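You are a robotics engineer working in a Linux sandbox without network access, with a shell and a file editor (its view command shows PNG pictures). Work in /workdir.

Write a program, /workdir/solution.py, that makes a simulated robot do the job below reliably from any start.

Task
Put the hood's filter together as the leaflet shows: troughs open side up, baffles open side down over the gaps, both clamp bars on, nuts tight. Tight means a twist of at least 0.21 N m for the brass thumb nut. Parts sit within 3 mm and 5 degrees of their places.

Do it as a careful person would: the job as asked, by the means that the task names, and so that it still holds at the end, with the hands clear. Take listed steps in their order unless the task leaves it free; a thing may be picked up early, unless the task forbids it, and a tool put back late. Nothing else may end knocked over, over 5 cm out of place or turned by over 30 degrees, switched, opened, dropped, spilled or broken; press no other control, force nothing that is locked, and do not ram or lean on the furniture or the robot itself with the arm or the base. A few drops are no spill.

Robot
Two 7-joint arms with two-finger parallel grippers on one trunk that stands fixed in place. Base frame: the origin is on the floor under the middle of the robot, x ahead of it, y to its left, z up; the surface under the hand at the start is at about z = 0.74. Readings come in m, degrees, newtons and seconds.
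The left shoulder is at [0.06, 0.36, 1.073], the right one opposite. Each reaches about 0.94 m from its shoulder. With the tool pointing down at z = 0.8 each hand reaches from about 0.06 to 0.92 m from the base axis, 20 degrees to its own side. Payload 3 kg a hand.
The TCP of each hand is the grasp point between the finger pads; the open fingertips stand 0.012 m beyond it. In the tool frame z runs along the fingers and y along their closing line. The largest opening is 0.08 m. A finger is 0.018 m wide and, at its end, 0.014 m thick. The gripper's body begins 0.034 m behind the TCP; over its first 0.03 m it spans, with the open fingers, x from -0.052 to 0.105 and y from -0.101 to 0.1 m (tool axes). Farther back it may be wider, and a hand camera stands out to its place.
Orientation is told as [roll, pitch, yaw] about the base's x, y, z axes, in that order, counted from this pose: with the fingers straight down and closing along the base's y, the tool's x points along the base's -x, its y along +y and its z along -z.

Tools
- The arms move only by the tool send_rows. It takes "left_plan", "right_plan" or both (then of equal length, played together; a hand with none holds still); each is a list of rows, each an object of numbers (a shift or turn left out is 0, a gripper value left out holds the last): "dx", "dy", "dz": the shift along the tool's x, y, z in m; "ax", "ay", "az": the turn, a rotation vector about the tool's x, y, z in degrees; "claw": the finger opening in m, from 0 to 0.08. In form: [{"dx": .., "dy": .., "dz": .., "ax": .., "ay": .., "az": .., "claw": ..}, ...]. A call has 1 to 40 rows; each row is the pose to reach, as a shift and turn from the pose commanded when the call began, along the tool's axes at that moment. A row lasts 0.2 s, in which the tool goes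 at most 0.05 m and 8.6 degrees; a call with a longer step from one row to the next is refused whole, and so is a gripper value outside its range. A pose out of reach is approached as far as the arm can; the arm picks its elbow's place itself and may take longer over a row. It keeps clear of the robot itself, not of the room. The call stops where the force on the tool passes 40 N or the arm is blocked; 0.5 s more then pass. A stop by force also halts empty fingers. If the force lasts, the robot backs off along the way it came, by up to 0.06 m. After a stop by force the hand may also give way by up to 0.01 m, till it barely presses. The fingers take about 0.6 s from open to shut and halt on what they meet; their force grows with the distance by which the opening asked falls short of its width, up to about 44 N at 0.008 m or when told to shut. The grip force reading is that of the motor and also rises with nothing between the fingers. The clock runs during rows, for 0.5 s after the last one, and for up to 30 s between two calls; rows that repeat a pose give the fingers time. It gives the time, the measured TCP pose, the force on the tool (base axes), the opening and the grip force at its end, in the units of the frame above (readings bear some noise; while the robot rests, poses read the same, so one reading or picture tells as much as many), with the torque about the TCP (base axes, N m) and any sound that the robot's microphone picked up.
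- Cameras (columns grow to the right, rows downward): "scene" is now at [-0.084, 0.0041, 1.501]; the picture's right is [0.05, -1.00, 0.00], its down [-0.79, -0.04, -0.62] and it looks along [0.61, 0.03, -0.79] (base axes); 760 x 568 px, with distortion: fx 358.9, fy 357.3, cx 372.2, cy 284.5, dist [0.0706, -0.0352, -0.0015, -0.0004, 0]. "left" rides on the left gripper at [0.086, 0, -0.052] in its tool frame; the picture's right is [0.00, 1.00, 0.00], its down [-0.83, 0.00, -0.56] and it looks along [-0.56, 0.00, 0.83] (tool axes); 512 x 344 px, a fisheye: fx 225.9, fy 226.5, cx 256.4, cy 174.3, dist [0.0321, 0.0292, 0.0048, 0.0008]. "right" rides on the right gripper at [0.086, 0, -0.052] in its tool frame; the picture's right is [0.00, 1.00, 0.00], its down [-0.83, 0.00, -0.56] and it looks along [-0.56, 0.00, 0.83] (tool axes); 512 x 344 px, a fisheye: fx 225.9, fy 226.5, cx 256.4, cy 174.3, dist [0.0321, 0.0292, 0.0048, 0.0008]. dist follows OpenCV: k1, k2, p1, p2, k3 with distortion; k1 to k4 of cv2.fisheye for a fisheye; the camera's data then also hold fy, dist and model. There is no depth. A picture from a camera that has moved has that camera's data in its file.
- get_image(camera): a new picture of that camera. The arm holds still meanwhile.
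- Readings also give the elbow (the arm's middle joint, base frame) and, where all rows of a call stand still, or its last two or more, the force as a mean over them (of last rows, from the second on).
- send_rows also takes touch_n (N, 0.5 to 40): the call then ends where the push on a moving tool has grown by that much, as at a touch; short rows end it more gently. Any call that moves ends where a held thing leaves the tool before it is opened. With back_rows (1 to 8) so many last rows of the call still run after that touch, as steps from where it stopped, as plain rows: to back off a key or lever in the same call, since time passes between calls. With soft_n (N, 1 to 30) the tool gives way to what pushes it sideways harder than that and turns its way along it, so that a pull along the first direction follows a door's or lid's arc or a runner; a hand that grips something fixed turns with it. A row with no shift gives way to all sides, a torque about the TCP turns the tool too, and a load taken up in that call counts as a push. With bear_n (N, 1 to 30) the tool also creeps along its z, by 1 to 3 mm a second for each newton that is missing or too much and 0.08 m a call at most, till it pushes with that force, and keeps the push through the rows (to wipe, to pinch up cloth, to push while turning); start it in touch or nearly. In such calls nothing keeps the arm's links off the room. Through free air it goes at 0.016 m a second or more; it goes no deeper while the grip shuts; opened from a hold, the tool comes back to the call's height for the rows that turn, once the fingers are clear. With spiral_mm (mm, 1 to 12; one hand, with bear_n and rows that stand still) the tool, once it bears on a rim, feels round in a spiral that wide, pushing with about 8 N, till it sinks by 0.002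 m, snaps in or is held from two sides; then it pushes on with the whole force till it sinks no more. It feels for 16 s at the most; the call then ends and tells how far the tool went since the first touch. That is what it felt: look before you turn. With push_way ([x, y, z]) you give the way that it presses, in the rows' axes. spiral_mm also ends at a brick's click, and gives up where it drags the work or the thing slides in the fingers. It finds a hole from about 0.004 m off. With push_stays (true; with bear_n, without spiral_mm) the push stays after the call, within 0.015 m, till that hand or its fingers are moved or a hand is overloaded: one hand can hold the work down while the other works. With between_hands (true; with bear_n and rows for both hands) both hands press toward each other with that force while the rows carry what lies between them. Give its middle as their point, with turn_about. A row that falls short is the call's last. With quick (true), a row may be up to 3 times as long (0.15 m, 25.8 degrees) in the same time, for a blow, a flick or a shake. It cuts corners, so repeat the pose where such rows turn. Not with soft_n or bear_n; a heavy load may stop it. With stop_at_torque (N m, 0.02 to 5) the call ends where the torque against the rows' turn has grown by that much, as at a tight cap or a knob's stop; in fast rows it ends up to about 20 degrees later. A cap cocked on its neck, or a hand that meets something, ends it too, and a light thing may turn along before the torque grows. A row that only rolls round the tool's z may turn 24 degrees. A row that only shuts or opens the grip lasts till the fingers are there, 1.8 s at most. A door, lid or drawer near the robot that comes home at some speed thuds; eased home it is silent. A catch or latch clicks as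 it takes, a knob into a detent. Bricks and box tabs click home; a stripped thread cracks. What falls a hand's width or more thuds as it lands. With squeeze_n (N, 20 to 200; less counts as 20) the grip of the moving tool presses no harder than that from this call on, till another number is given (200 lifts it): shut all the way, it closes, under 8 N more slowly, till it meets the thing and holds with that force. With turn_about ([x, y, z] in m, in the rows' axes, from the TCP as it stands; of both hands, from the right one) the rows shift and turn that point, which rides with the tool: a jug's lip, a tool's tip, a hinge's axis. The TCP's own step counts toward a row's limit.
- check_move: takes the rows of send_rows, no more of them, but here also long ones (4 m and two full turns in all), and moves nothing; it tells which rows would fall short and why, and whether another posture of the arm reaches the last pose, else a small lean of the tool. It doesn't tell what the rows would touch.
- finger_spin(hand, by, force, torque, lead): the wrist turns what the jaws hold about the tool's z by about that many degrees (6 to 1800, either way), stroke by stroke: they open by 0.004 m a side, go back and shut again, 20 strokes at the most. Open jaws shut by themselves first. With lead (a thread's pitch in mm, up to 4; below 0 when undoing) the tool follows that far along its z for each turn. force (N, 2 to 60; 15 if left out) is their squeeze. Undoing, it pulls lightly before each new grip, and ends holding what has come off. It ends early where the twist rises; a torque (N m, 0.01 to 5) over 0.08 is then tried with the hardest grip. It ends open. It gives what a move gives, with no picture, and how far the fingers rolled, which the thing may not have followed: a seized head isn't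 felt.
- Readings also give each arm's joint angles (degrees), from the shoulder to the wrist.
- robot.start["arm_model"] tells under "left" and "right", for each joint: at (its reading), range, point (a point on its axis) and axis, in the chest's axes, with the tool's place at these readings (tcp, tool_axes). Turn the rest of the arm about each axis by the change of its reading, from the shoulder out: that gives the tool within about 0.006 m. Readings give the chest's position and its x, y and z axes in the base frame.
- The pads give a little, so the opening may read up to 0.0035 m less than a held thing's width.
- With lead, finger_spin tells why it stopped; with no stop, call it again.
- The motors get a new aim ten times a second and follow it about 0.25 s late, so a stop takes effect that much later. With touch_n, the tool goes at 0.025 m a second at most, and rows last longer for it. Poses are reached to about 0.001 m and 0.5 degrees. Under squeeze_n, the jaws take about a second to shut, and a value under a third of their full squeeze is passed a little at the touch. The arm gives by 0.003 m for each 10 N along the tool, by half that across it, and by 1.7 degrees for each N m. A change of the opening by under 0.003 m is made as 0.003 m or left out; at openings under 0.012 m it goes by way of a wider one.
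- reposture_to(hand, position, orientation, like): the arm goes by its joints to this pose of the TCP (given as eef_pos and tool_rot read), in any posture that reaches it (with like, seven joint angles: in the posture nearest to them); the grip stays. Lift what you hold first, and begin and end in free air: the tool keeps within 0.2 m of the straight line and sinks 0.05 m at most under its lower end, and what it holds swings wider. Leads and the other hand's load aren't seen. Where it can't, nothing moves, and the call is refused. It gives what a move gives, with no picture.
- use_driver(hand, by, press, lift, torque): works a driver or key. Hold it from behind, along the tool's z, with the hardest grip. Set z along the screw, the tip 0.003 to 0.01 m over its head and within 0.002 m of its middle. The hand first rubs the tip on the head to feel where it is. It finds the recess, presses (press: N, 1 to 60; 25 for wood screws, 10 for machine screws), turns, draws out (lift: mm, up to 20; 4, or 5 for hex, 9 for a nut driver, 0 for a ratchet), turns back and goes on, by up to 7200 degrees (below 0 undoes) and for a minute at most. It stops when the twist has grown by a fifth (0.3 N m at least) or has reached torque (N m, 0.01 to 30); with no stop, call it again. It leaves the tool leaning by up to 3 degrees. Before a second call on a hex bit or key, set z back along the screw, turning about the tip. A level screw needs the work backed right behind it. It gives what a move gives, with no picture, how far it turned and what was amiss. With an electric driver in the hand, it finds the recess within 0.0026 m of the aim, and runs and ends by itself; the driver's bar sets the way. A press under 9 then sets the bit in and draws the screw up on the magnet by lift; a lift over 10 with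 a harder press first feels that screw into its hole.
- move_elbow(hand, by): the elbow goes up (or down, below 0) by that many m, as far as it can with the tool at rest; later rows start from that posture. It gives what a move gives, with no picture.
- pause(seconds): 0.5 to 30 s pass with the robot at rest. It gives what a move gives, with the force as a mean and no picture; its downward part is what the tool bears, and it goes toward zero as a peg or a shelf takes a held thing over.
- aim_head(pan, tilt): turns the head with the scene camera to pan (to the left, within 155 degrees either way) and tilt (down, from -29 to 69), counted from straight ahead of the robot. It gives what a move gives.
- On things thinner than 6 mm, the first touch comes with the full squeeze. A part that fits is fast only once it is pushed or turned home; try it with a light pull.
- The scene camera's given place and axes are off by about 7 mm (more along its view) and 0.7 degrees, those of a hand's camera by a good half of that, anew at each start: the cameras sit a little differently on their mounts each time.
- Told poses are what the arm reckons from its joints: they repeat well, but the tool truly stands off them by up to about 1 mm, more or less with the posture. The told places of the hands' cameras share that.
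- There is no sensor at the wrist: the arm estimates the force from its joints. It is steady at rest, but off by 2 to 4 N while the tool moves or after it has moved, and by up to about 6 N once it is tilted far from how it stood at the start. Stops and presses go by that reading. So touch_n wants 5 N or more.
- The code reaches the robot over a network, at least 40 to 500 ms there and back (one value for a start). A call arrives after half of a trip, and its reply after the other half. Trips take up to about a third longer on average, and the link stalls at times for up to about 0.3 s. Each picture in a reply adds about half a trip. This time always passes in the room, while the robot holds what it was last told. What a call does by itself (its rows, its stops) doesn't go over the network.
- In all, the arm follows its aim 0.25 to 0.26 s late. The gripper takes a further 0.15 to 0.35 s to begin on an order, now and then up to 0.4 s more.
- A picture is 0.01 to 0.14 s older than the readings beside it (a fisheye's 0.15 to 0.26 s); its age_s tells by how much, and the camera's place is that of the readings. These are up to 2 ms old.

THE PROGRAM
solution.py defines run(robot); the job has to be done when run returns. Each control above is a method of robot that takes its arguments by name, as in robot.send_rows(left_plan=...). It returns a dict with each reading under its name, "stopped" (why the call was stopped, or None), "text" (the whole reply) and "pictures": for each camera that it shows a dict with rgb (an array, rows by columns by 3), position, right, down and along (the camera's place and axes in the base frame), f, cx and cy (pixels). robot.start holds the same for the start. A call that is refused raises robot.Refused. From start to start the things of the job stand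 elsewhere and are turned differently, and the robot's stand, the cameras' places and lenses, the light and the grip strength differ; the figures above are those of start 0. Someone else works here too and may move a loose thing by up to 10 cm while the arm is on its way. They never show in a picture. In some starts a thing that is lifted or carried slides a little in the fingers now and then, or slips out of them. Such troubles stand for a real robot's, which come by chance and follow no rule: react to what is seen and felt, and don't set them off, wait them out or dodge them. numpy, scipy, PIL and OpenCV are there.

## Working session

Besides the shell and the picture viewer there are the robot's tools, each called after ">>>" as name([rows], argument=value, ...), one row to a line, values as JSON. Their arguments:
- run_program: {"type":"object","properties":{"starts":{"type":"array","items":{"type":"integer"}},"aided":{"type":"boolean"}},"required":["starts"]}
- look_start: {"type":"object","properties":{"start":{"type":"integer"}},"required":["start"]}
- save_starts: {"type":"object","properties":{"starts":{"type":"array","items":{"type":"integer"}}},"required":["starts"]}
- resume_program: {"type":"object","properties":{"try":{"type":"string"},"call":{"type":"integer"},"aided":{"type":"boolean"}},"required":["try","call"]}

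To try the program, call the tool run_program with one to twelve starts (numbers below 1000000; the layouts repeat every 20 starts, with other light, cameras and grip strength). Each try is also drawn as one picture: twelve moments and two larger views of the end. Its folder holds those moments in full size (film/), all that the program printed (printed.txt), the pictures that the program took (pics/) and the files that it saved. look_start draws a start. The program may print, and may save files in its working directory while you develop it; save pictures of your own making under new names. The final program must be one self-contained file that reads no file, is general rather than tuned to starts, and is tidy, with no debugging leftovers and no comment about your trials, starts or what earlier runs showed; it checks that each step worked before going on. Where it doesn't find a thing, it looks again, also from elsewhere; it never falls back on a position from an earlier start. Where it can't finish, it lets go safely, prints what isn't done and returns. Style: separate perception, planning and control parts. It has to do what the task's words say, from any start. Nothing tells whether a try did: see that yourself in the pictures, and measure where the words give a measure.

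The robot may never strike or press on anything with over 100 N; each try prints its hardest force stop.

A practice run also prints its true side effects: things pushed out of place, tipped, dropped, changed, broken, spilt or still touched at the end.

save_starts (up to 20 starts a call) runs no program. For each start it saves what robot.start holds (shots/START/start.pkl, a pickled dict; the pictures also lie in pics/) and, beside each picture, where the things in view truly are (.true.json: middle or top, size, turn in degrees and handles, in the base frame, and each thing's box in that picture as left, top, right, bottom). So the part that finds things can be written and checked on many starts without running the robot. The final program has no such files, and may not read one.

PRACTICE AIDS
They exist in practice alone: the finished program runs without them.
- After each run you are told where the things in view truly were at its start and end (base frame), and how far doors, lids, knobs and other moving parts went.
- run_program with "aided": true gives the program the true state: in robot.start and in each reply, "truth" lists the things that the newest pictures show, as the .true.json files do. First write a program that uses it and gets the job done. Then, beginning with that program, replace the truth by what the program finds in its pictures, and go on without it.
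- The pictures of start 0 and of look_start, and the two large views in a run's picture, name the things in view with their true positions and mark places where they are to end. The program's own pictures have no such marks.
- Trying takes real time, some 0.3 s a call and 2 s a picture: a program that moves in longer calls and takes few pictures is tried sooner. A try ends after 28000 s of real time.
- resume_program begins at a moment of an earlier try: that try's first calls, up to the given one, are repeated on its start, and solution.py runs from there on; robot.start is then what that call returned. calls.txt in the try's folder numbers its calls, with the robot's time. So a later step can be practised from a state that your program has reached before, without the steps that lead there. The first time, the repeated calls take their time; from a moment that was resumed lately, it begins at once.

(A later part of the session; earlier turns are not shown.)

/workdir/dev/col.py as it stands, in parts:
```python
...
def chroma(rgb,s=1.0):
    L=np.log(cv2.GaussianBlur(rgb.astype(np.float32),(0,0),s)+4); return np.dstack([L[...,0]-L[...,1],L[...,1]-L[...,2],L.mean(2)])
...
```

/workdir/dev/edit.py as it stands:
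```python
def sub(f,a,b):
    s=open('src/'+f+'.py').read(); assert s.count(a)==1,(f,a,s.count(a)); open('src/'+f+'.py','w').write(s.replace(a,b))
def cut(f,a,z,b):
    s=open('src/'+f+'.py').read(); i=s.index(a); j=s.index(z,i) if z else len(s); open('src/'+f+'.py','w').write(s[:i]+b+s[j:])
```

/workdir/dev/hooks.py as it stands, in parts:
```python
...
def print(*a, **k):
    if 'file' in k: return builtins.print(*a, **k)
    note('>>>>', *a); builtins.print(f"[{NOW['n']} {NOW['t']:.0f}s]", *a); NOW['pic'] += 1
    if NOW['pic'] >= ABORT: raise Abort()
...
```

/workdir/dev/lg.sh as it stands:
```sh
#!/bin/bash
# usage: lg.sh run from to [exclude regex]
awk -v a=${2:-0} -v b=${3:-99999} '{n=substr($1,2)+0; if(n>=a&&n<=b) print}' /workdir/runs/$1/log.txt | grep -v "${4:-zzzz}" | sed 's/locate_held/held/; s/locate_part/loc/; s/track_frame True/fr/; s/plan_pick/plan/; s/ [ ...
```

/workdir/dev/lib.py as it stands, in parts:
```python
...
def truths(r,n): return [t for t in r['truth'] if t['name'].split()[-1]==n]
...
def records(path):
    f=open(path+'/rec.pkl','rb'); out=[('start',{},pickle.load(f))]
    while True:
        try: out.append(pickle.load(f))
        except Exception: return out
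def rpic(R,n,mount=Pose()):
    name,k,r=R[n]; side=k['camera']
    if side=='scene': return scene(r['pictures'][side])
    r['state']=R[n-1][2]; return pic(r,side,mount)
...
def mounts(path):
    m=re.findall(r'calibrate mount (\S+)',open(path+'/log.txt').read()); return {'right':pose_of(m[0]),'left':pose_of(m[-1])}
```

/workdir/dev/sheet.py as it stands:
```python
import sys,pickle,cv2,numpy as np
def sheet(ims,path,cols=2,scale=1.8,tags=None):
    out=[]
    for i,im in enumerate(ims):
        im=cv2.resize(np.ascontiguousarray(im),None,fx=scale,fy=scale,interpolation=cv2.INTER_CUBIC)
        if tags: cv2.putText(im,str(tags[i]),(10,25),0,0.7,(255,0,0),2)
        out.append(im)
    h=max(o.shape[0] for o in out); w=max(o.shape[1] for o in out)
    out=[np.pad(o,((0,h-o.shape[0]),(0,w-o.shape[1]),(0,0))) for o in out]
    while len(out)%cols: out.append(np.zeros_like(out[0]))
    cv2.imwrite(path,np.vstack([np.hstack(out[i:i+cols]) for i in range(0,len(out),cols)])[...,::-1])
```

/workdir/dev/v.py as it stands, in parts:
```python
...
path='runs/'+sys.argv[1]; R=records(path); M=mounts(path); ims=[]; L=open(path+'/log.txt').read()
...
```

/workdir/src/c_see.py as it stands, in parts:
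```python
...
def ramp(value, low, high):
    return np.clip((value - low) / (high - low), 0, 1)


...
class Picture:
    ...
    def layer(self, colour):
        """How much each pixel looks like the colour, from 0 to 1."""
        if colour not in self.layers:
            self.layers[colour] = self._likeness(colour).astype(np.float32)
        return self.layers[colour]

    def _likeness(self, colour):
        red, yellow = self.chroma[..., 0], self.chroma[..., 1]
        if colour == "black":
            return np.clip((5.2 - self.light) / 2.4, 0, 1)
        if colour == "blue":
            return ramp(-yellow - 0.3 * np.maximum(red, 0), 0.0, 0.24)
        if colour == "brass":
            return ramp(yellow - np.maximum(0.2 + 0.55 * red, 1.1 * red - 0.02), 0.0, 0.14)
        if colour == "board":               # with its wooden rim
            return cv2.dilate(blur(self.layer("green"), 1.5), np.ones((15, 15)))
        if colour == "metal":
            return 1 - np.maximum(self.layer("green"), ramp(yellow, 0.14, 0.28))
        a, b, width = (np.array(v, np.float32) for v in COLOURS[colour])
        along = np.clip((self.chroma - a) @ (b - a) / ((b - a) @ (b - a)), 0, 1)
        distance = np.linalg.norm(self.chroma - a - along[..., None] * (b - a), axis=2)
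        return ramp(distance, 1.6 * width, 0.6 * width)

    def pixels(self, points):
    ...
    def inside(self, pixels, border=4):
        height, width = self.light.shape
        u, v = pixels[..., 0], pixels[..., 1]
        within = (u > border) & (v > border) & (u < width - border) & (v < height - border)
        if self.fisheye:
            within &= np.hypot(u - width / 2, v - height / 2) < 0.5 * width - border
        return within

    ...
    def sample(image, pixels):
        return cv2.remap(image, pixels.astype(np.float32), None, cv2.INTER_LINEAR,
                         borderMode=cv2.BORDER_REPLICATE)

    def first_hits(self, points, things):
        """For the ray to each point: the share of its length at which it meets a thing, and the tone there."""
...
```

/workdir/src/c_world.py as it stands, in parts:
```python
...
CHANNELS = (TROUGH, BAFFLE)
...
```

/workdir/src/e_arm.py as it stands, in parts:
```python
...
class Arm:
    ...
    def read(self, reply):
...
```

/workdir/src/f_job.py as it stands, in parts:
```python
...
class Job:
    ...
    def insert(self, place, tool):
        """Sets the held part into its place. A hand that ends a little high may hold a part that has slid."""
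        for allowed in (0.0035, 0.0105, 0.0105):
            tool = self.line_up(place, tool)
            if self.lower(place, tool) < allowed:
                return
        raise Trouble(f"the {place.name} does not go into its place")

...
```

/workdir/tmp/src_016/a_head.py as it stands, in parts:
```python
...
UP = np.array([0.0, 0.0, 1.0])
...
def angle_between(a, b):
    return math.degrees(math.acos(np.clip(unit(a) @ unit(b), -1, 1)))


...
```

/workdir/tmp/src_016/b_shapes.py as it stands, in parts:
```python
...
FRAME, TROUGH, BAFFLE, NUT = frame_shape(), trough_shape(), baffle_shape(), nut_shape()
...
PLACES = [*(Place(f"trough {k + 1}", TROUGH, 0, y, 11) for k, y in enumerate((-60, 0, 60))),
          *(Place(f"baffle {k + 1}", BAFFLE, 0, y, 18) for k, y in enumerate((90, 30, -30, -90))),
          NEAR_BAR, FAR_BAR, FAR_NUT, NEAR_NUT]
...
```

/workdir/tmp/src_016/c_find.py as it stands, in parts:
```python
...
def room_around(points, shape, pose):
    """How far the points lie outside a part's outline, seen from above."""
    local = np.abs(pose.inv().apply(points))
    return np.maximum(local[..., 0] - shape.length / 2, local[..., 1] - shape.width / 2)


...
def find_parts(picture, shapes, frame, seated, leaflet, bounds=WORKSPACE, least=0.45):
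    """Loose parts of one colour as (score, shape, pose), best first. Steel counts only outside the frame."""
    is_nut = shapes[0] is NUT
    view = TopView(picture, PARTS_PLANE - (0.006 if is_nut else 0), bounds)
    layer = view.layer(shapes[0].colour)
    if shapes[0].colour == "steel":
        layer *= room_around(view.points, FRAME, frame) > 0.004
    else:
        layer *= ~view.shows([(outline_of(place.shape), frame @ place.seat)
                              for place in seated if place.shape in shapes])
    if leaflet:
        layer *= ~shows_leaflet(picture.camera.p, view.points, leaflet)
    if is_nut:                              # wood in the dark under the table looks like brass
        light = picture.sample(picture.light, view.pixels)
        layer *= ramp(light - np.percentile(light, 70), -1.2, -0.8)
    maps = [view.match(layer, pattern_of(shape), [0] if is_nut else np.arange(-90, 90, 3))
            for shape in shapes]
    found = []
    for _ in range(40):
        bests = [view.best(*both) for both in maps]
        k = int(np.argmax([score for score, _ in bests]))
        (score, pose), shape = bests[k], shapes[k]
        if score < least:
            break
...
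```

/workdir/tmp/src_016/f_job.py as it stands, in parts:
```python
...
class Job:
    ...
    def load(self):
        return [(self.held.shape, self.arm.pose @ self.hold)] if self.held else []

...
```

```bash
cd /workdir; W=200 dev/lg.sh 017_start14 520 665 '\] fr \|TQ\|grip '; echo; W=200 dev/lg.sh 017_start9 515 580 '\] fr \|TQ\|grip '
```

```text
[523] ==== near nut
[526] take_overview (512.9,107.9,740.5|-.5,-.4,.6) leaf (166.6,59.9,-1.0|.5,.4,-8.2) draw 4
[549] plan NONE
[549] >>>> Trying again: no nut is in sight and in reach.
[549] ==== near nut
[552] take_overview (512.9,107.9,740.5|-.5,-.4,.6) leaf (167.1,62.3,-1.0|.4,.4,-8.2) draw 4
[575] plan NONE
[575] >>>> Trying again: no nut is in sight and in reach.
[575] ==== near nut
[578] take_overview (512.9,107.9,740.5|-.5,-.4,.6) leaf (167.1,62.3,-1.0|.4,.4,-8.2) draw 4
[601] plan NONE
[601] >>>> Trying again: no nut is in sight and in reach.
[601] ==== near nut
[604] take_overview (512.9,107.9,740.5|-.5,-.4,.6) leaf (167.1,62.3,-1.0|.4,.4,-8.2) draw 4
[627] plan NONE
[627] >>>> Trying again: no nut is in sight and in reach.
[627] ==== near nut
[630] take_overview (512.9,107.9,740.5|-.5,-.4,.6) leaf (167.1,62.3,-1.0|.4,.4,-8.2) draw 4
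[634] survey nut0.45(.27,.44)
[634] plan left nut (274.9,442.5,768.0|.0,22.0,.0) cost 22/60 lean 22.0 to (470.0,398.2,769.0|.0,22.0,.0)
[640] loc nut n1 (275.4,454.8,759.0|.0,.0,-.0) sup .79|.79|.79/58 err .4,-.2,.0 /-44.0 T0,759
[640] plan left nut (278.2,454.8,767.9|.0,22.0,.0) cost 24/30 lean 22.0 to (470.0,409.4,769.0|.0,22.0,.0)
[643] loc nut n2 (275.5,455.2,759.0|.0,.0,.0) sup .80|.81|.79/60 err .5,.2,.0 /-44.0 T0,759
[643] plan left nut (277.9,453.8,767.9|.0,22.0,-30.0) cost 24/31 lean 22.0 to (470.0,408.4,769.0|.0,22.0,-30.0)
[646] loc nut n2 (275.5,455.6,758.0|3.1,.4,.0) sup .76|.69|.74/60 err .5,.6,-1.0 /-44.0 T0,759
[646] plan left nut (280.1,452.9,767.9|.0,34.0,-30.0) cost 30/34 lean 34.0 to (470.0,407.6,769.0|.0,34.0,-30.0)
[652] held nut (-1.3,.1,10.8|.0,-33.7,.1) err 1.0,.1,-1.0 /17.0 T0,759 sup .63|.63|.52/70,.64|.64|.53/70
[659] ==== near nut
[664] take_overview (512.9,107.9,740.5|-.5,-.4,.6) leaf (167.1,62.3,-1.0|.4,.4,-8.2) draw 4
[664] survey nut0.94(.46,.41)
[664] plan left nut (462.5,407.5,768.5|.0,.0,-30.0) cost 0/16 lean None to (418.6,107.5,795.4|-.5,-.4,.6)

[516] fr n1 (539.7,81.0,740.0|.0,-.5,7.4) sup .78|.78|.78/269 err .7,.0,.0 /.4 T0,761
[519] fr n2 (539.3,81.2,740.0|-.1,-.6,7.2) sup .75|.74|.77/280 err .3,.2,.0 /.2 T0,761
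[519] find_nut_on far nut True (-.9,-.8,-5.4,-.5,1.8,-.0) drop 6.0 sup .62|.63|.60/77 err -.6,.2,1.6 /-42.8 T0,781
[527] ==== near nut
[530] take_overview (539.3,81.2,740.0|-.1,-.6,7.2) leaf (197.6,-16.2,-2.0|-.1,.6,-22.8) draw -34
[530] survey nut0.81(.31,.28)
[530] plan left nut (307.1,276.3,768.0|.0,22.0,-30.0) cost 22/44 lean 22.0 to (470.0,316.2,769.0|.0,22.0,-30.0)
[539] >>>> Trying again: the hand does not get over the nut.
[539] ==== near nut
[545] take_overview (539.3,81.2,740.0|-.1,-.6,7.2) leaf (198.5,-13.9,-2.0|-.1,.6,-22.8) draw -34
[545] survey nut0.86(.30,.27)
[545] plan left nut (297.1,268.8,768.0|.0,22.0,-30.0) cost 22/42 lean 22.0 to (470.0,316.9,769.0|.0,22.0,-30.0)
[554] >>>> Trying again: the hand does not get over the nut.
[554] ==== near nut
[560] take_overview (539.3,81.2,740.0|-.1,-.6,7.2) leaf (198.5,-13.9,-2.0|-.1,.6,-22.8) draw -34
[560] survey nut0.86(.30,.27)
[560] plan left nut (297.1,268.8,768.0|.0,22.0,-30.0) cost 22/42 lean 22.0 to (470.0,316.9,769.0|.0,22.0,-30.0)
[569] loc nut n1 (305.2,276.3,747.0|.0,.0,-.0) sup .67|.67|.64/60 err 3.2,-.7,-12.0 /-33.0 T0,759
[569] plan left nut (307.6,274.9,755.9|.0,22.0,-30.0) cost 55/59 lean 22.0 to (470.0,317.4,769.0|.0,22.0,-30.0)
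[572] loc nut n2 (303.0,276.6,759.0|.0,.0,.0) sup .67|.72|.62/60 err 1.0,-.4,.0 /-33.0 T0,759
[572] plan left nut (305.4,275.2,767.9|.0,22.0,-30.0) cost 24/28 lean 22.0 to (470.0,317.6,769.0|.0,22.0,-30.0)
[578] held nut (-.7,-.3,9.6|-.4,-21.7,-.0) err 1.2,-.3,-.3 /27.0 T0,759 sup .61|.61|.55/74,.61|.61|.55/74
```

```bash
cd /workdir; cat dev/v.py dev/v2.py; python - <<'P'
import sys; sys.path.insert(0,'dev')
from lib import *
for d,a,b in (('017_start7',590,668),('017_start14',523,550),('017_start9',527,540)):
    R=records('runs/'+d); print(d,[(n,R[n][1]['camera'][0]) for n in range(a,b) if R[n][0]=='get_image'])
P
```

```text
from lib import *
# usage: v.py run out scale n[:shape:hold] ...
path='runs/'+sys.argv[1]; R=records(path); M=mounts(path); ims=[]; L=open(path+'/log.txt').read()
SH={'trough':TROUGH,'baffle':BAFFLE,'bar':BAR,'nut':NUT}
for n in map(int,sys.argv[3:]):
    p=rpic(R,n,M.get(R[n][1]['camera'],Pose())); it=[]
    for m in re.findall(rf'\[{n} \d+s\] locate_held (\w+) (\(\S+\))',L): h=pose_of(m[1]); it.append((SH[m[0]],p.tool@Pose(h.p,h.R@TOOL_DOWN)))
    for m in re.findall(rf'\[{n} \d+s\] locate_part (\w+) n\d (\(\S+\))',L)[-2:]: it.append((SH[m[0]],pose_of(m[1])))
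    for m in re.findall(rf'\[{n} \d+s\] track_frame \w+ n\d (\(\S+\))',L): it.append((FRAME,pose_of(m)))
    ims.append(draw(p,it,2,it))
sheet(ims,'tmp/a.png',scale=float(sys.argv[2]),tags=sys.argv[3:])
from lib import *
# usage: v2.py scale run:n:places_count ...
ims=[]
for a in sys.argv[2:]:
    run,n,k=a.split(':'); n=int(n); path='runs/'+run; R=records(path); M=mounts(path); L=open(path+'/log.txt').read()
    p=rpic(R,n,M.get(R[n][1]['camera'],Pose())); it=[]
    for m in re.findall(rf'\[{n} \d+s\] track_frame \w+ n\d (\(\S+\))',L): it.append((assembled(*PLACES[:int(k)]),pose_of(m)))
    ims.append(draw(p,it,2,it))
sheet(ims,'tmp/a.png',scale=float(sys.argv[1]),tags=sys.argv[2:])
017_start7 [(593, 's'), (599, 'l'), (602, 'l'), (609, 's'), (615, 'l'), (619, 'l'), (626, 's'), (632, 'l'), (636, 'l'), (643, 's'), (645, 's'), (647, 's'), (650, 'l'), (653, 'l'), (656, 'l'), (660, 'r'), (663, 'r'), (666, 'r')]
017_start14 [(526, 's'), (528, 's'), (530, 's'), (533, 'l'), (536, 'l'), (539, 'l'), (543, 'r'), (546, 'r'), (549, 'r')]
017_start9 [(530, 's'), (536, 'l'), (539, 'l')]
```

```bash
cd /workdir; cat > dev/v3.py <<'P'
from lib import *
# usage: v3.py scale run:n,n,...   plain pictures
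ims=[];tags=[]
for a in sys.argv[2:]:
    run,ns=a.split(':'); R=records('runs/'+run)
    for n in map(int,ns.split(',')):
        im=R[n][2]['pictures'][R[n][1]['camera']]['rgb']
        im=im[110:454,60:572] if im.shape[1]>600 else im[::-1,::-1]
        ims.append(cv2.resize(np.ascontiguousarray(im),None,fx=2,fy=2)); tags.append(f'{run[-2:]}:{n}')
sheet(ims,'tmp/a.png',scale=float(sys.argv[1]),tags=tags)
P
cat dev/sheet.py; python dev/v3.py 0.5 017_start7:593,599,602,650 017_start14:526,533,536 017_start9:536,539
```

```text
import sys,pickle,cv2,numpy as np
def sheet(ims,path,cols=2,scale=1.8,tags=None):
    out=[]
    for i,im in enumerate(ims):
        im=cv2.resize(np.ascontiguousarray(im),None,fx=scale,fy=scale,interpolation=cv2.INTER_CUBIC)
        if tags: cv2.putText(im,str(tags[i]),(10,25),0,0.7,(255,0,0),2)
        out.append(im)
    h=max(o.shape[0] for o in out); w=max(o.shape[1] for o in out)
    out=[np.pad(o,((0,h-o.shape[0]),(0,w-o.shape[1]),(0,0))) for o in out]
    while len(out)%cols: out.append(np.zeros_like(out[0]))
    cv2.imwrite(path,np.vstack([np.hstack(out[i:i+cols]) for i in range(0,len(out),cols)])[...,::-1])
```

View /workdir/tmp/a.png

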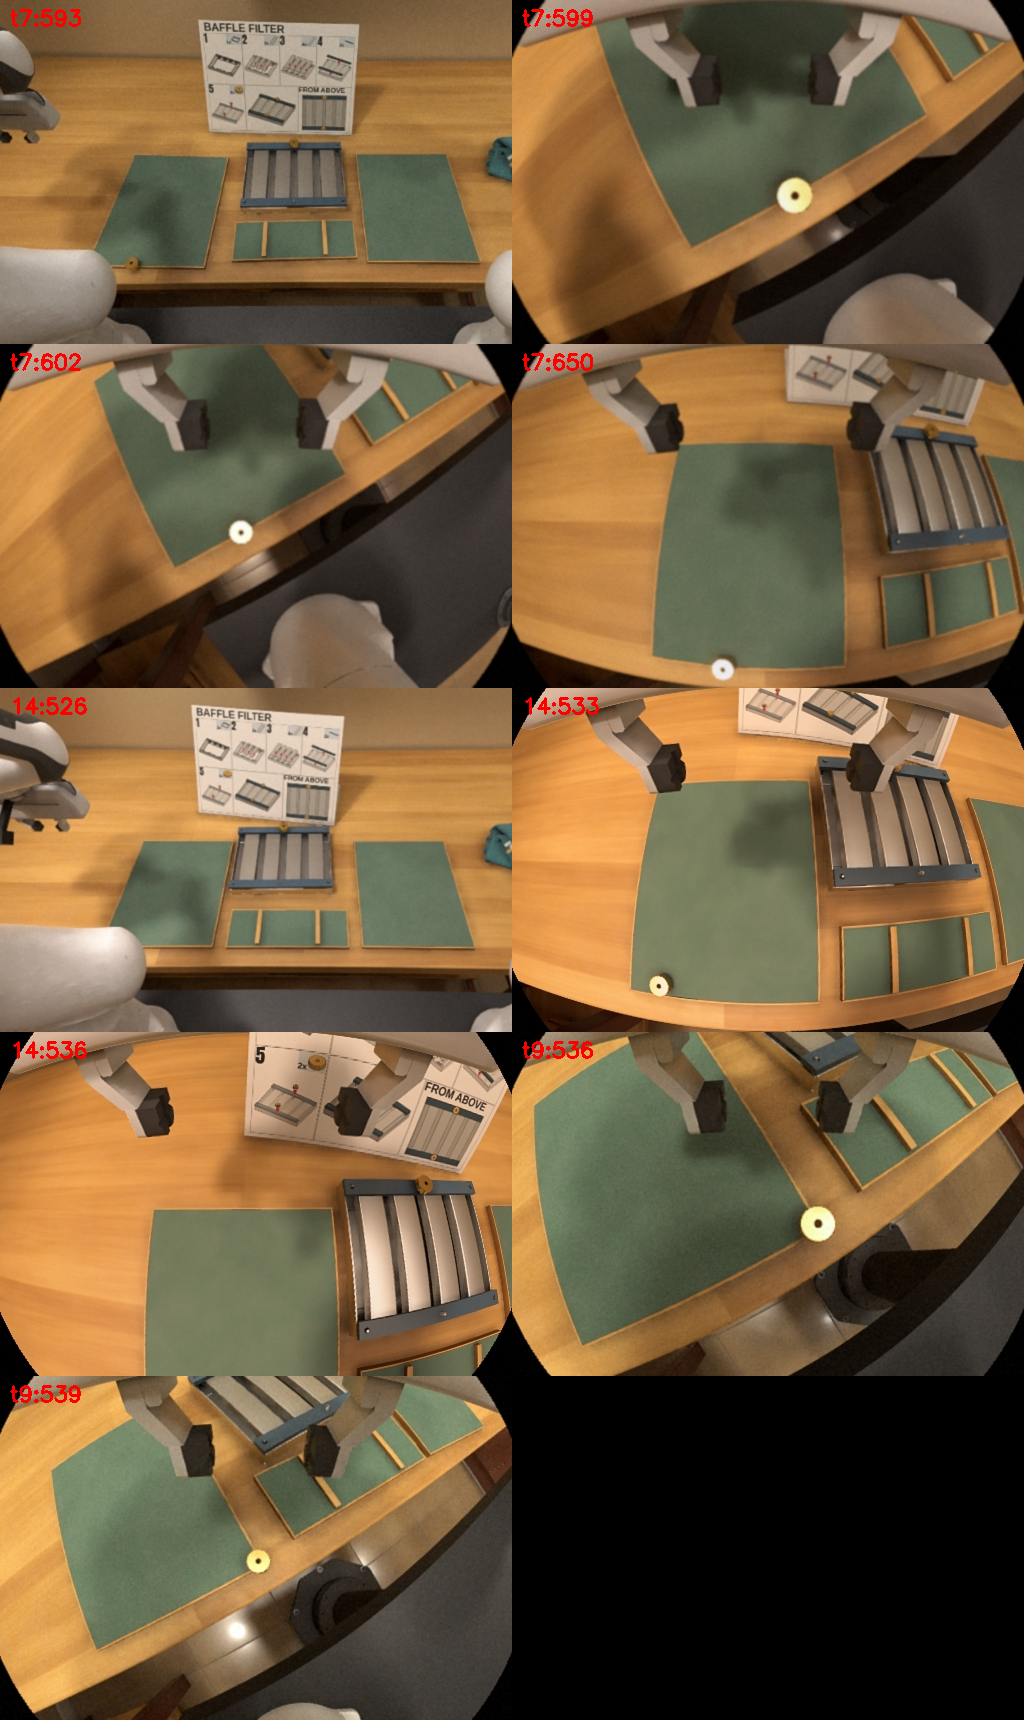

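```bash
cd /workdir; cat > dev/t50.py <<'P'
from lib import *
# nut colours in all hand pictures: the top's rgb, relative light, chroma
rows=[]
for d in sorted(glob.glob('runs/017_*'))+sorted(glob.glob('runs/016_*')):
    R=records(d); M=mounts(d) if 'calibrate' in open(d+'/log.txt').read() else None
    if not M: continue
    for n,(name,k,r) in enumerate(R):
        if name!='get_image' or r=='refused' or k['camera']=='scene' or n<300 or n%2: continue
        ts=[t for t in truths(r,'nut') if t['tilt']<5]
        if not ts: continue
        p=rpic(R,n,M[k['camera']])
        for t in ts:
            ring=np.array(t['centre'])+[[.008*math.cos(a),.008*math.sin(a),.007] for a in np.arange(12)*math.pi/6]
            px=p.pixels(ring)
            if not p.inside(px).all() or np.isfinite(p.first_hits(ring,[])[0]).any(): continue
            g=lambda im: np.median(p.sample(im,px[None])[0],axis=0)
            rows.append((d[5:],n,g(p.layer('brass')),g(p.rgb).round(),g(p.light)-np.percentile(p.light,70),g(p.chroma),np.percentile(p.rgb[...,1],70),angle_between(p.camera.p-t['centre'],UP)))
pickle.dump(rows,open('tmp/nutcol.pkl','wb'))
bad=[r for r in rows if r[2]<.7]; print(len(rows),len(bad))
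for r in bad[:70]: print(r[0],r[1],f'{r[2]:.2f}',r[3],f'{r[4]:.2f}',r[5].round(2),f'{r[6]:.0f} {r[7]:.0f}')
P
time python dev/t50.py
```

```text
603 244
017_start0 306 0.10 [155. 110.  52.] -0.10 [0.46 0.49] 116 73
017_start0 306 0.36 [131.  97.  45.] -0.27 [0.43 0.51] 116 71
017_start0 342 0.00 [254. 254. 254.] 0.41 [ 0.11 -0.22] 182 7
017_start0 342 0.57 [250. 198.  98.] 0.02 [0.33 0.46] 182 11
017_start0 376 0.64 [154. 108.  46.] -0.63 [0.47 0.59] 188 53
017_start10 430 0.69 [138. 100.  43.] -0.53 [0.47 0.59] 157 55
017_start10 516 0.66 [153. 116.  53.] -0.40 [0.39 0.51] 159 55
017_start10 536 0.69 [156. 118.  54.] -0.39 [0.39 0.51] 160 55
017_start10 588 0.00 [189. 154.  98.] 0.20 [0.34 0.24] 124 71
017_start10 600 0.00 [182. 147.  85.] 0.09 [0.36 0.31] 130 69
017_start10 612 0.00 [176. 143.  84.] 0.12 [0.35 0.28] 122 70
017_start10 624 0.00 [178. 144.  87.] 0.14 [0.35 0.28] 121 70
017_start10 636 0.00 [170. 137.  81.] 0.12 [0.36 0.29] 118 70
017_start10 642 0.00 [182. 146.  89.] 0.15 [0.36 0.28] 122 70
017_start10 654 0.00 [172. 140.  88.] 0.16 [0.34 0.25] 119 72
017_start10 664 0.68 [126.  89.  37.] -0.15 [0.48 0.6 ] 95 55
017_start10 670 0.65 [124.  88.  37.] -0.13 [0.48 0.6 ] 93 55
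017_start13 366 0.09 [125. 100.  51.] -0.28 [0.4  0.43] 127 67
017_start13 366 0.18 [146. 115.  62.] -0.12 [0.44 0.48] 127 70
017_start13 408 0.27 [214. 188. 102.] 0.45 [0.31 0.41] 111 12
017_start13 408 0.00 [217. 222. 173.] 0.68 [0.17 0.06] 111 5
017_start14 480 0.60 [156. 104.  42.] -0.34 [0.51 0.62] 134 55
017_start14 486 0.54 [166. 111.  46.] -0.35 [0.51 0.61] 144 55
017_start14 492 0.51 [168. 112.  46.] -0.36 [0.51 0.61] 148 55
017_start14 516 0.50 [174. 117.  48.] -0.34 [0.51 0.61] 150 55
017_start14 546 0.60 [157. 103.  43.] -0.46 [0.47 0.57] 157 61
017_start14 598 0.66 [154. 101.  43.] -0.45 [0.48 0.57] 153 61
017_start14 624 0.59 [146.  95.  39.] -0.47 [0.48 0.57] 147 61
017_start14 640 0.62 [236. 172.  78.] 0.18 [0.33 0.47] 133 10
017_start14 646 0.43 [251. 187.  88.] 0.14 [0.3  0.43] 152 14
017_start14 680 0.00 [191. 134.  67.] 0.03 [0.37 0.39] 127 68
017_start14 692 0.00 [194. 137.  70.] 0.09 [0.37 0.35] 123 71
017_start14 704 0.00 [175. 125.  63.] 0.07 [0.37 0.35] 113 71
017_start14 716 0.00 [182. 130.  67.] 0.10 [0.36 0.34] 115 71
017_start14 730 0.00 [183. 130.  66.] 0.05 [0.37 0.35] 120 70
017_start14 736 0.00 [192. 136.  69.] 0.03 [0.37 0.35] 131 71
017_start14 748 0.00 [182. 129.  68.] 0.04 [0.37 0.33] 123 72
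017_start16 336 0.49 [85. 61. 25.] -0.37 [0.4  0.48] 84 69
017_start17 356 0.16 [112.  77.  34.] -0.51 [0.46 0.5 ] 114 73
017_start17 548 0.00 [242. 218. 127.] 0.81 [0.24 0.3 ] 89 10
017_start17 558 0.67 [211. 167.  79.] 0.56 [0.36 0.49] 86 1
017_start18 308 0.05 [139.  97.  45.] -0.16 [0.44 0.47] 108 70
017_start18 378 0.48 [161. 116.  51.] -0.39 [0.43 0.53] 155 58
017_start18 434 0.69 [166. 121.  54.] -0.33 [0.43 0.55] 152 57
017_start18 448 0.65 [165. 120.  52.] -0.36 [0.43 0.55] 154 57
017_start18 454 0.69 [156. 113.  48.] -0.37 [0.43 0.56] 145 57
017_start18 458 0.69 [164. 119.  52.] -0.36 [0.43 0.55] 153 57
017_start18 460 0.65 [151. 109.  47.] -0.36 [0.42 0.54] 140 57
017_start18 462 0.62 [158. 115.  51.] -0.32 [0.42 0.53] 142 57
017_start18 512 0.00 [160. 124.  71.] 0.10 [0.36 0.25] 116 72
017_start18 524 0.00 [154. 117.  65.] 0.05 [0.36 0.31] 114 71
017_start18 536 0.00 [142. 106.  56.] 0.07 [0.38 0.31] 101 70
017_start18 548 0.00 [171. 130.  74.] 0.11 [0.35 0.27] 121 71
017_start18 560 0.00 [160. 122.  70.] 0.09 [0.36 0.28] 116 71
017_start18 566 0.00 [153. 115.  64.] 0.08 [0.36 0.27] 110 71
017_start18 578 0.66 [127.  88.  35.] -0.06 [0.46 0.58] 87 56
017_start18 596 0.00 [160. 121.  68.] 0.09 [0.35 0.26] 115 72
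017_start18 606 0.61 [127.  88.  35.] -0.07 [0.46 0.57] 88 56
017_start18 612 0.65 [134.  93.  37.] -0.08 [0.46 0.57] 94 56
017_start18 618 0.61 [122.  85.  34.] -0.07 [0.46 0.57] 84 56
017_start18 622 0.69 [134.  93.  37.] -0.07 [0.46 0.58] 93 56
017_start18 624 0.70 [123.  85.  33.] -0.10 [0.46 0.59] 87 56
017_start18 626 0.67 [140.  97.  39.] -0.04 [0.46 0.58] 94 56
017_start19 318 0.06 [111.  84.  40.] -0.31 [0.35 0.37] 108 72
017_start19 330 0.17 [174. 119.  56.] -0.08 [0.38 0.43] 120 70
017_start19 448 0.45 [166. 110.  44.] -0.41 [0.52 0.61] 151 53
017_start19 454 0.50 [162. 106.  42.] -0.42 [0.53 0.62] 147 53
017_start19 460 0.47 [161. 106.  43.] -0.43 [0.53 0.62] 148 53
017_start19 484 0.44 [178. 118.  48.] -0.37 [0.52 0.61] 157 53
017_start19 494 0.42 [165. 109.  44.] -0.40 [0.52 0.62] 148 53
real	0m20.749s
user	0m18.281s
sys	0m1.813s
```

```bash
cd /workdir; cat > dev/t51.py <<'P'
from lib import *
rows=pickle.load(open('tmp/nutcol.pkl','rb'))
sel=[r for r in rows if r[7]<42 and r[2]<.8]
print(len([r for r in rows if r[7]<42]),len(sel))
cache={}
for r in sel:
    R=cache.setdefault(r[0],None) or records('runs/'+r[0]); cache[r[0]]=R
    p=rpic(R,r[1]); g=p.layer('green')>.9; w=p.layer('wood')>.5
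    gl=np.median(p.light[g]) if g.sum()>100 else np.nan; L=np.log(r[3]+4).mean()
    br=w&(p.light>np.percentile(p.light[w],90))
    print(r[0],r[1],f'{r[2]:.2f}',r[3],f'L-g {L-gl:.2f} L-70 {r[4]:.2f}',r[5].round(2),f'ang {r[7]:.0f} wood {np.median(p.light[br])-gl:.2f}',np.median(p.chroma[br],axis=0).round(2))
P
python dev/t51.py
```

```text
180 40
017_start0 342 0.00 [254. 254. 254.] L-g 0.94 L-70 0.41 [ 0.11 -0.22] ang 7 wood 0.61 [0.36 0.25]
017_start0 342 0.57 [250. 198.  98.] L-g 0.55 L-70 0.02 [0.33 0.46] ang 11 wood 0.61 [0.36 0.25]
017_start10 396 0.71 [193. 154.  74.] L-g 0.50 L-70 0.38 [0.36 0.5 ] ang 14 wood 0.58 [0.44 0.35]
017_start10 572 0.76 [110.  77.  31.] L-g -0.14 L-70 -0.72 [0.48 0.62] ang 32 wood 0.72 [0.39 0.32]
017_start13 408 0.27 [214. 188. 102.] L-g 0.65 L-70 0.45 [0.31 0.41] ang 12 wood 0.43 [0.44 0.38]
017_start13 408 0.00 [217. 222. 173.] L-g 0.88 L-70 0.68 [0.17 0.06] ang 5 wood 0.43 [0.44 0.38]
017_start13 432 0.79 [131.  99.  43.] L-g -0.09 L-70 -0.25 [0.47 0.6 ] ang 30 wood 0.41 [0.44 0.36]
017_start14 640 0.62 [236. 172.  78.] L-g 0.58 L-70 0.18 [0.33 0.47] ang 10 wood 0.62 [0.39 0.35]
017_start14 646 0.43 [251. 187.  88.] L-g 0.82 L-70 0.14 [0.3  0.43] ang 14 wood 0.84 [0.35 0.29]
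017_start17 548 0.00 [242. 218. 127.] L-g 0.91 L-70 0.81 [0.24 0.3 ] ang 10 wood 0.58 [0.44 0.37]
017_start17 558 0.67 [211. 167.  79.] L-g 0.59 L-70 0.56 [0.36 0.49] ang 1 wood 0.54 [0.44 0.38]
017_start19 518 0.00 [255. 247. 147.] L-g 1.04 L-70 0.30 [0.04 0.21] ang 11 wood 0.81 [0.35 0.29]
017_start4 442 0.24 [247. 203. 103.] L-g 0.65 L-70 0.50 [0.29 0.39] ang 32 wood 0.44 [0.44 0.39]
017_start7 602 0.00 [254. 252. 238.] L-g 1.06 L-70 0.85 [ 0.09 -0.19] ang 6 wood 0.48 [0.43 0.4 ]
017_start7 632 0.00 [250. 245. 175.] L-g 1.02 L-70 0.78 [0.09 0.07] ang 9 wood 0.53 [0.43 0.4 ]
017_start7 636 0.00 [237. 236. 226.] L-g 1.07 L-70 0.86 [ 0.09 -0.21] ang 6 wood 0.48 [0.43 0.41]
017_start7 650 0.00 [237. 236. 235.] L-g 0.91 L-70 0.72 [ 0.1  -0.24] ang 22 wood 0.37 [0.42 0.35]
017_start7 676 0.00 [247. 246. 245.] L-g 0.91 L-70 0.72 [ 0.1  -0.24] ang 22 wood 0.37 [0.42 0.34]
017_start7 702 0.00 [237. 236. 235.] L-g 0.91 L-70 0.72 [ 0.1  -0.24] ang 23 wood 0.37 [0.42 0.35]
017_start7 728 0.00 [250. 249. 248.] L-g 0.91 L-70 0.72 [ 0.1  -0.24] ang 22 wood 0.37 [0.42 0.35]
017_start7 754 0.00 [224. 222. 222.] L-g 0.92 L-70 0.72 [ 0.1  -0.24] ang 22 wood 0.38 [0.42 0.35]
017_start7 780 0.00 [253. 252. 251.] L-g 0.91 L-70 0.72 [ 0.1  -0.24] ang 22 wood 0.37 [0.42 0.35]
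017_start7 806 0.00 [236. 234. 233.] L-g 0.91 L-70 0.72 [ 0.1  -0.24] ang 22 wood 0.37 [0.42 0.35]
017_start7 832 0.00 [255. 255. 254.] L-g 0.87 L-70 0.68 [ 0.09 -0.24] ang 23 wood 0.37 [0.42 0.35]
017_start9 408 0.80 [241. 188.  84.] L-g 0.49 L-70 0.08 [0.37 0.52] ang 30 wood 0.56 [0.4  0.36]
017_start9 536 0.00 [250. 252. 189.] L-g 0.88 L-70 0.77 [0.12 0.02] ang 14 wood 0.47 [0.42 0.38]
017_start9 554 0.00 [241. 224. 128.] L-g 0.65 L-70 0.51 [0.22 0.28] ang 9 wood 0.41 [0.42 0.38]
017_start9 566 0.00 [254. 253. 190.] L-g 0.84 L-70 0.76 [0.13 0.02] ang 12 wood 0.44 [0.43 0.39]
017_start9 572 0.58 [224. 177.  81.] L-g 0.58 L-70 0.39 [0.35 0.48] ang 13 wood 0.51 [0.44 0.35]
016_start0 776 0.59 [245. 195.  98.] L-g 0.40 L-70 0.18 [0.34 0.47] ang 18 wood 0.46 [0.37 0.28]
016_start1 338 0.00 [240. 238. 220.] L-g 0.84 L-70 0.73 [ 0.1  -0.17] ang 24 wood 0.28 [0.43 0.41]
016_start1 378 0.00 [255. 254. 253.] L-g 0.85 L-70 0.67 [ 0.08 -0.24] ang 24 wood 0.31 [0.43 0.4 ]
016_start1 400 0.79 [244. 178.  82.] L-g 0.24 L-70 0.16 [0.38 0.52] ang 38 wood 0.28 [0.42 0.4 ]
016_start1 414 0.00 [255. 255. 252.] L-g 0.85 L-70 0.71 [ 0.1  -0.24] ang 23 wood 0.28 [0.43 0.4 ]
016_start1 438 0.71 [234. 173.  80.] L-g 0.27 L-70 0.15 [0.37 0.51] ang 38 wood 0.27 [0.43 0.41]
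016_start1 472 0.79 [219. 160.  74.] L-g 0.24 L-70 0.18 [0.39 0.52] ang 36 wood 0.29 [0.43 0.4 ]
016_start1 486 0.00 [255. 255. 254.] L-g 0.85 L-70 0.74 [ 0.09 -0.25] ang 22 wood 0.29 [0.43 0.4 ]
016_start10 558 0.79 [125.  88.  37.] L-g -0.17 L-70 -0.60 [0.48 0.61] ang 31 wood 0.61 [0.4  0.36]
016_start6 318 0.00 [243. 240. 239.] L-g 1.02 L-70 0.88 [ 0.1  -0.24] ang 13 wood 0.44 [0.42 0.35]
016_start6 318 0.33 [234. 187.  94.] L-g 0.62 L-70 0.49 [0.3  0.41] ang 10 wood 0.44 [0.42 0.35]
```

```bash
cd /workdir; cp -r src tmp/src_017; python - <<'P'
import sys; sys.path.insert(0,'dev')
from edit import *
sub('c_see','''        if colour == "brass":
            return ramp(yellow - np.maximum(0.2 + 0.55 * red, 1.1 * red - 0.02), 0.0, 0.14)
''','''        if colour == "yellow":
            return ramp(yellow - np.maximum(0.2 + 0.55 * red, 1.1 * red - 0.02), 0.0, 0.14)
        if colour == "brass":               # it turns pale where it mirrors a lamp
            pale = np.maximum(ramp(yellow - 1.1 * red, -0.04, 0.04), ramp(red, 0.27, 0.19))
            glare = pale * ramp(self.light - np.median(self.light), 0.2, 0.4) * (1 - self.layer("green"))
            return np.maximum(self.layer("yellow"), glare)
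''')
sub('c_find','''    layer = view.layer(shapes[0].colour)
    if shapes[0].colour == "steel":
        layer *= room_around(view.points, FRAME, frame) > 0.004
    else:
''','''    layer, outside = view.layer(shapes[0].colour), room_around(view.points, FRAME, frame) > 0.004
    if is_nut:                              # a glare may be steel's, and wood in the dark looks yellow
        light = picture.sample(picture.light, view.pixels)
        steel_about = any(place.shape in CHANNELS and place not in seated for place in PLACES)
        layer = np.where(outside & (not steel_about), layer, view.layer("yellow"))
        layer *= ramp(light - np.percentile(light, 70), -1.2, -0.8)
    if shapes[0].colour == "steel":
        layer *= outside
    else:
''')
cut('c_find','''    if is_nut:                              # wood in the dark under the table looks like brass''','''    maps = [view.match''','')
P
cat dev/edit.py; sed -n '/^def find_parts/,/found = \[\]/p' src/c_find.py
```

```text
def sub(f,a,b):
    s=open('src/'+f+'.py').read(); assert s.count(a)==1,(f,a,s.count(a)); open('src/'+f+'.py','w').write(s.replace(a,b))
def cut(f,a,z,b):
    s=open('src/'+f+'.py').read(); i=s.index(a); j=s.index(z,i) if z else len(s); open('src/'+f+'.py','w').write(s[:i]+b+s[j:])
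def find_parts(picture, shapes, frame, seated, leaflet, bounds=WORKSPACE, least=0.45):
    """Loose parts of one colour as (score, shape, pose), best first. Steel counts only outside the frame."""
    is_nut = shapes[0] is NUT
    view = TopView(picture, PARTS_PLANE - (0.006 if is_nut else 0), bounds)
    layer, outside = view.layer(shapes[0].colour), room_around(view.points, FRAME, frame) > 0.004
    if is_nut:                              # a glare may be steel's, and wood in the dark looks yellow
        light = picture.sample(picture.light, view.pixels)
        steel_about = any(place.shape in CHANNELS and place not in seated for place in PLACES)
        layer = np.where(outside & (not steel_about), layer, view.layer("yellow"))
        layer *= ramp(light - np.percentile(light, 70), -1.2, -0.8)
    if shapes[0].colour == "steel":
        layer *= outside
    else:
        layer *= ~view.shows([(outline_of(place.shape), frame @ place.seat)
                              for place in seated if place.shape in shapes])
    if leaflet:
        layer *= ~shows_leaflet(picture.camera.p, view.points, leaflet)
    maps = [view.match(layer, pattern_of(shape), [0] if is_nut else np.arange(-90, 90, 3))
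            for shape in shapes]
    found = []
```

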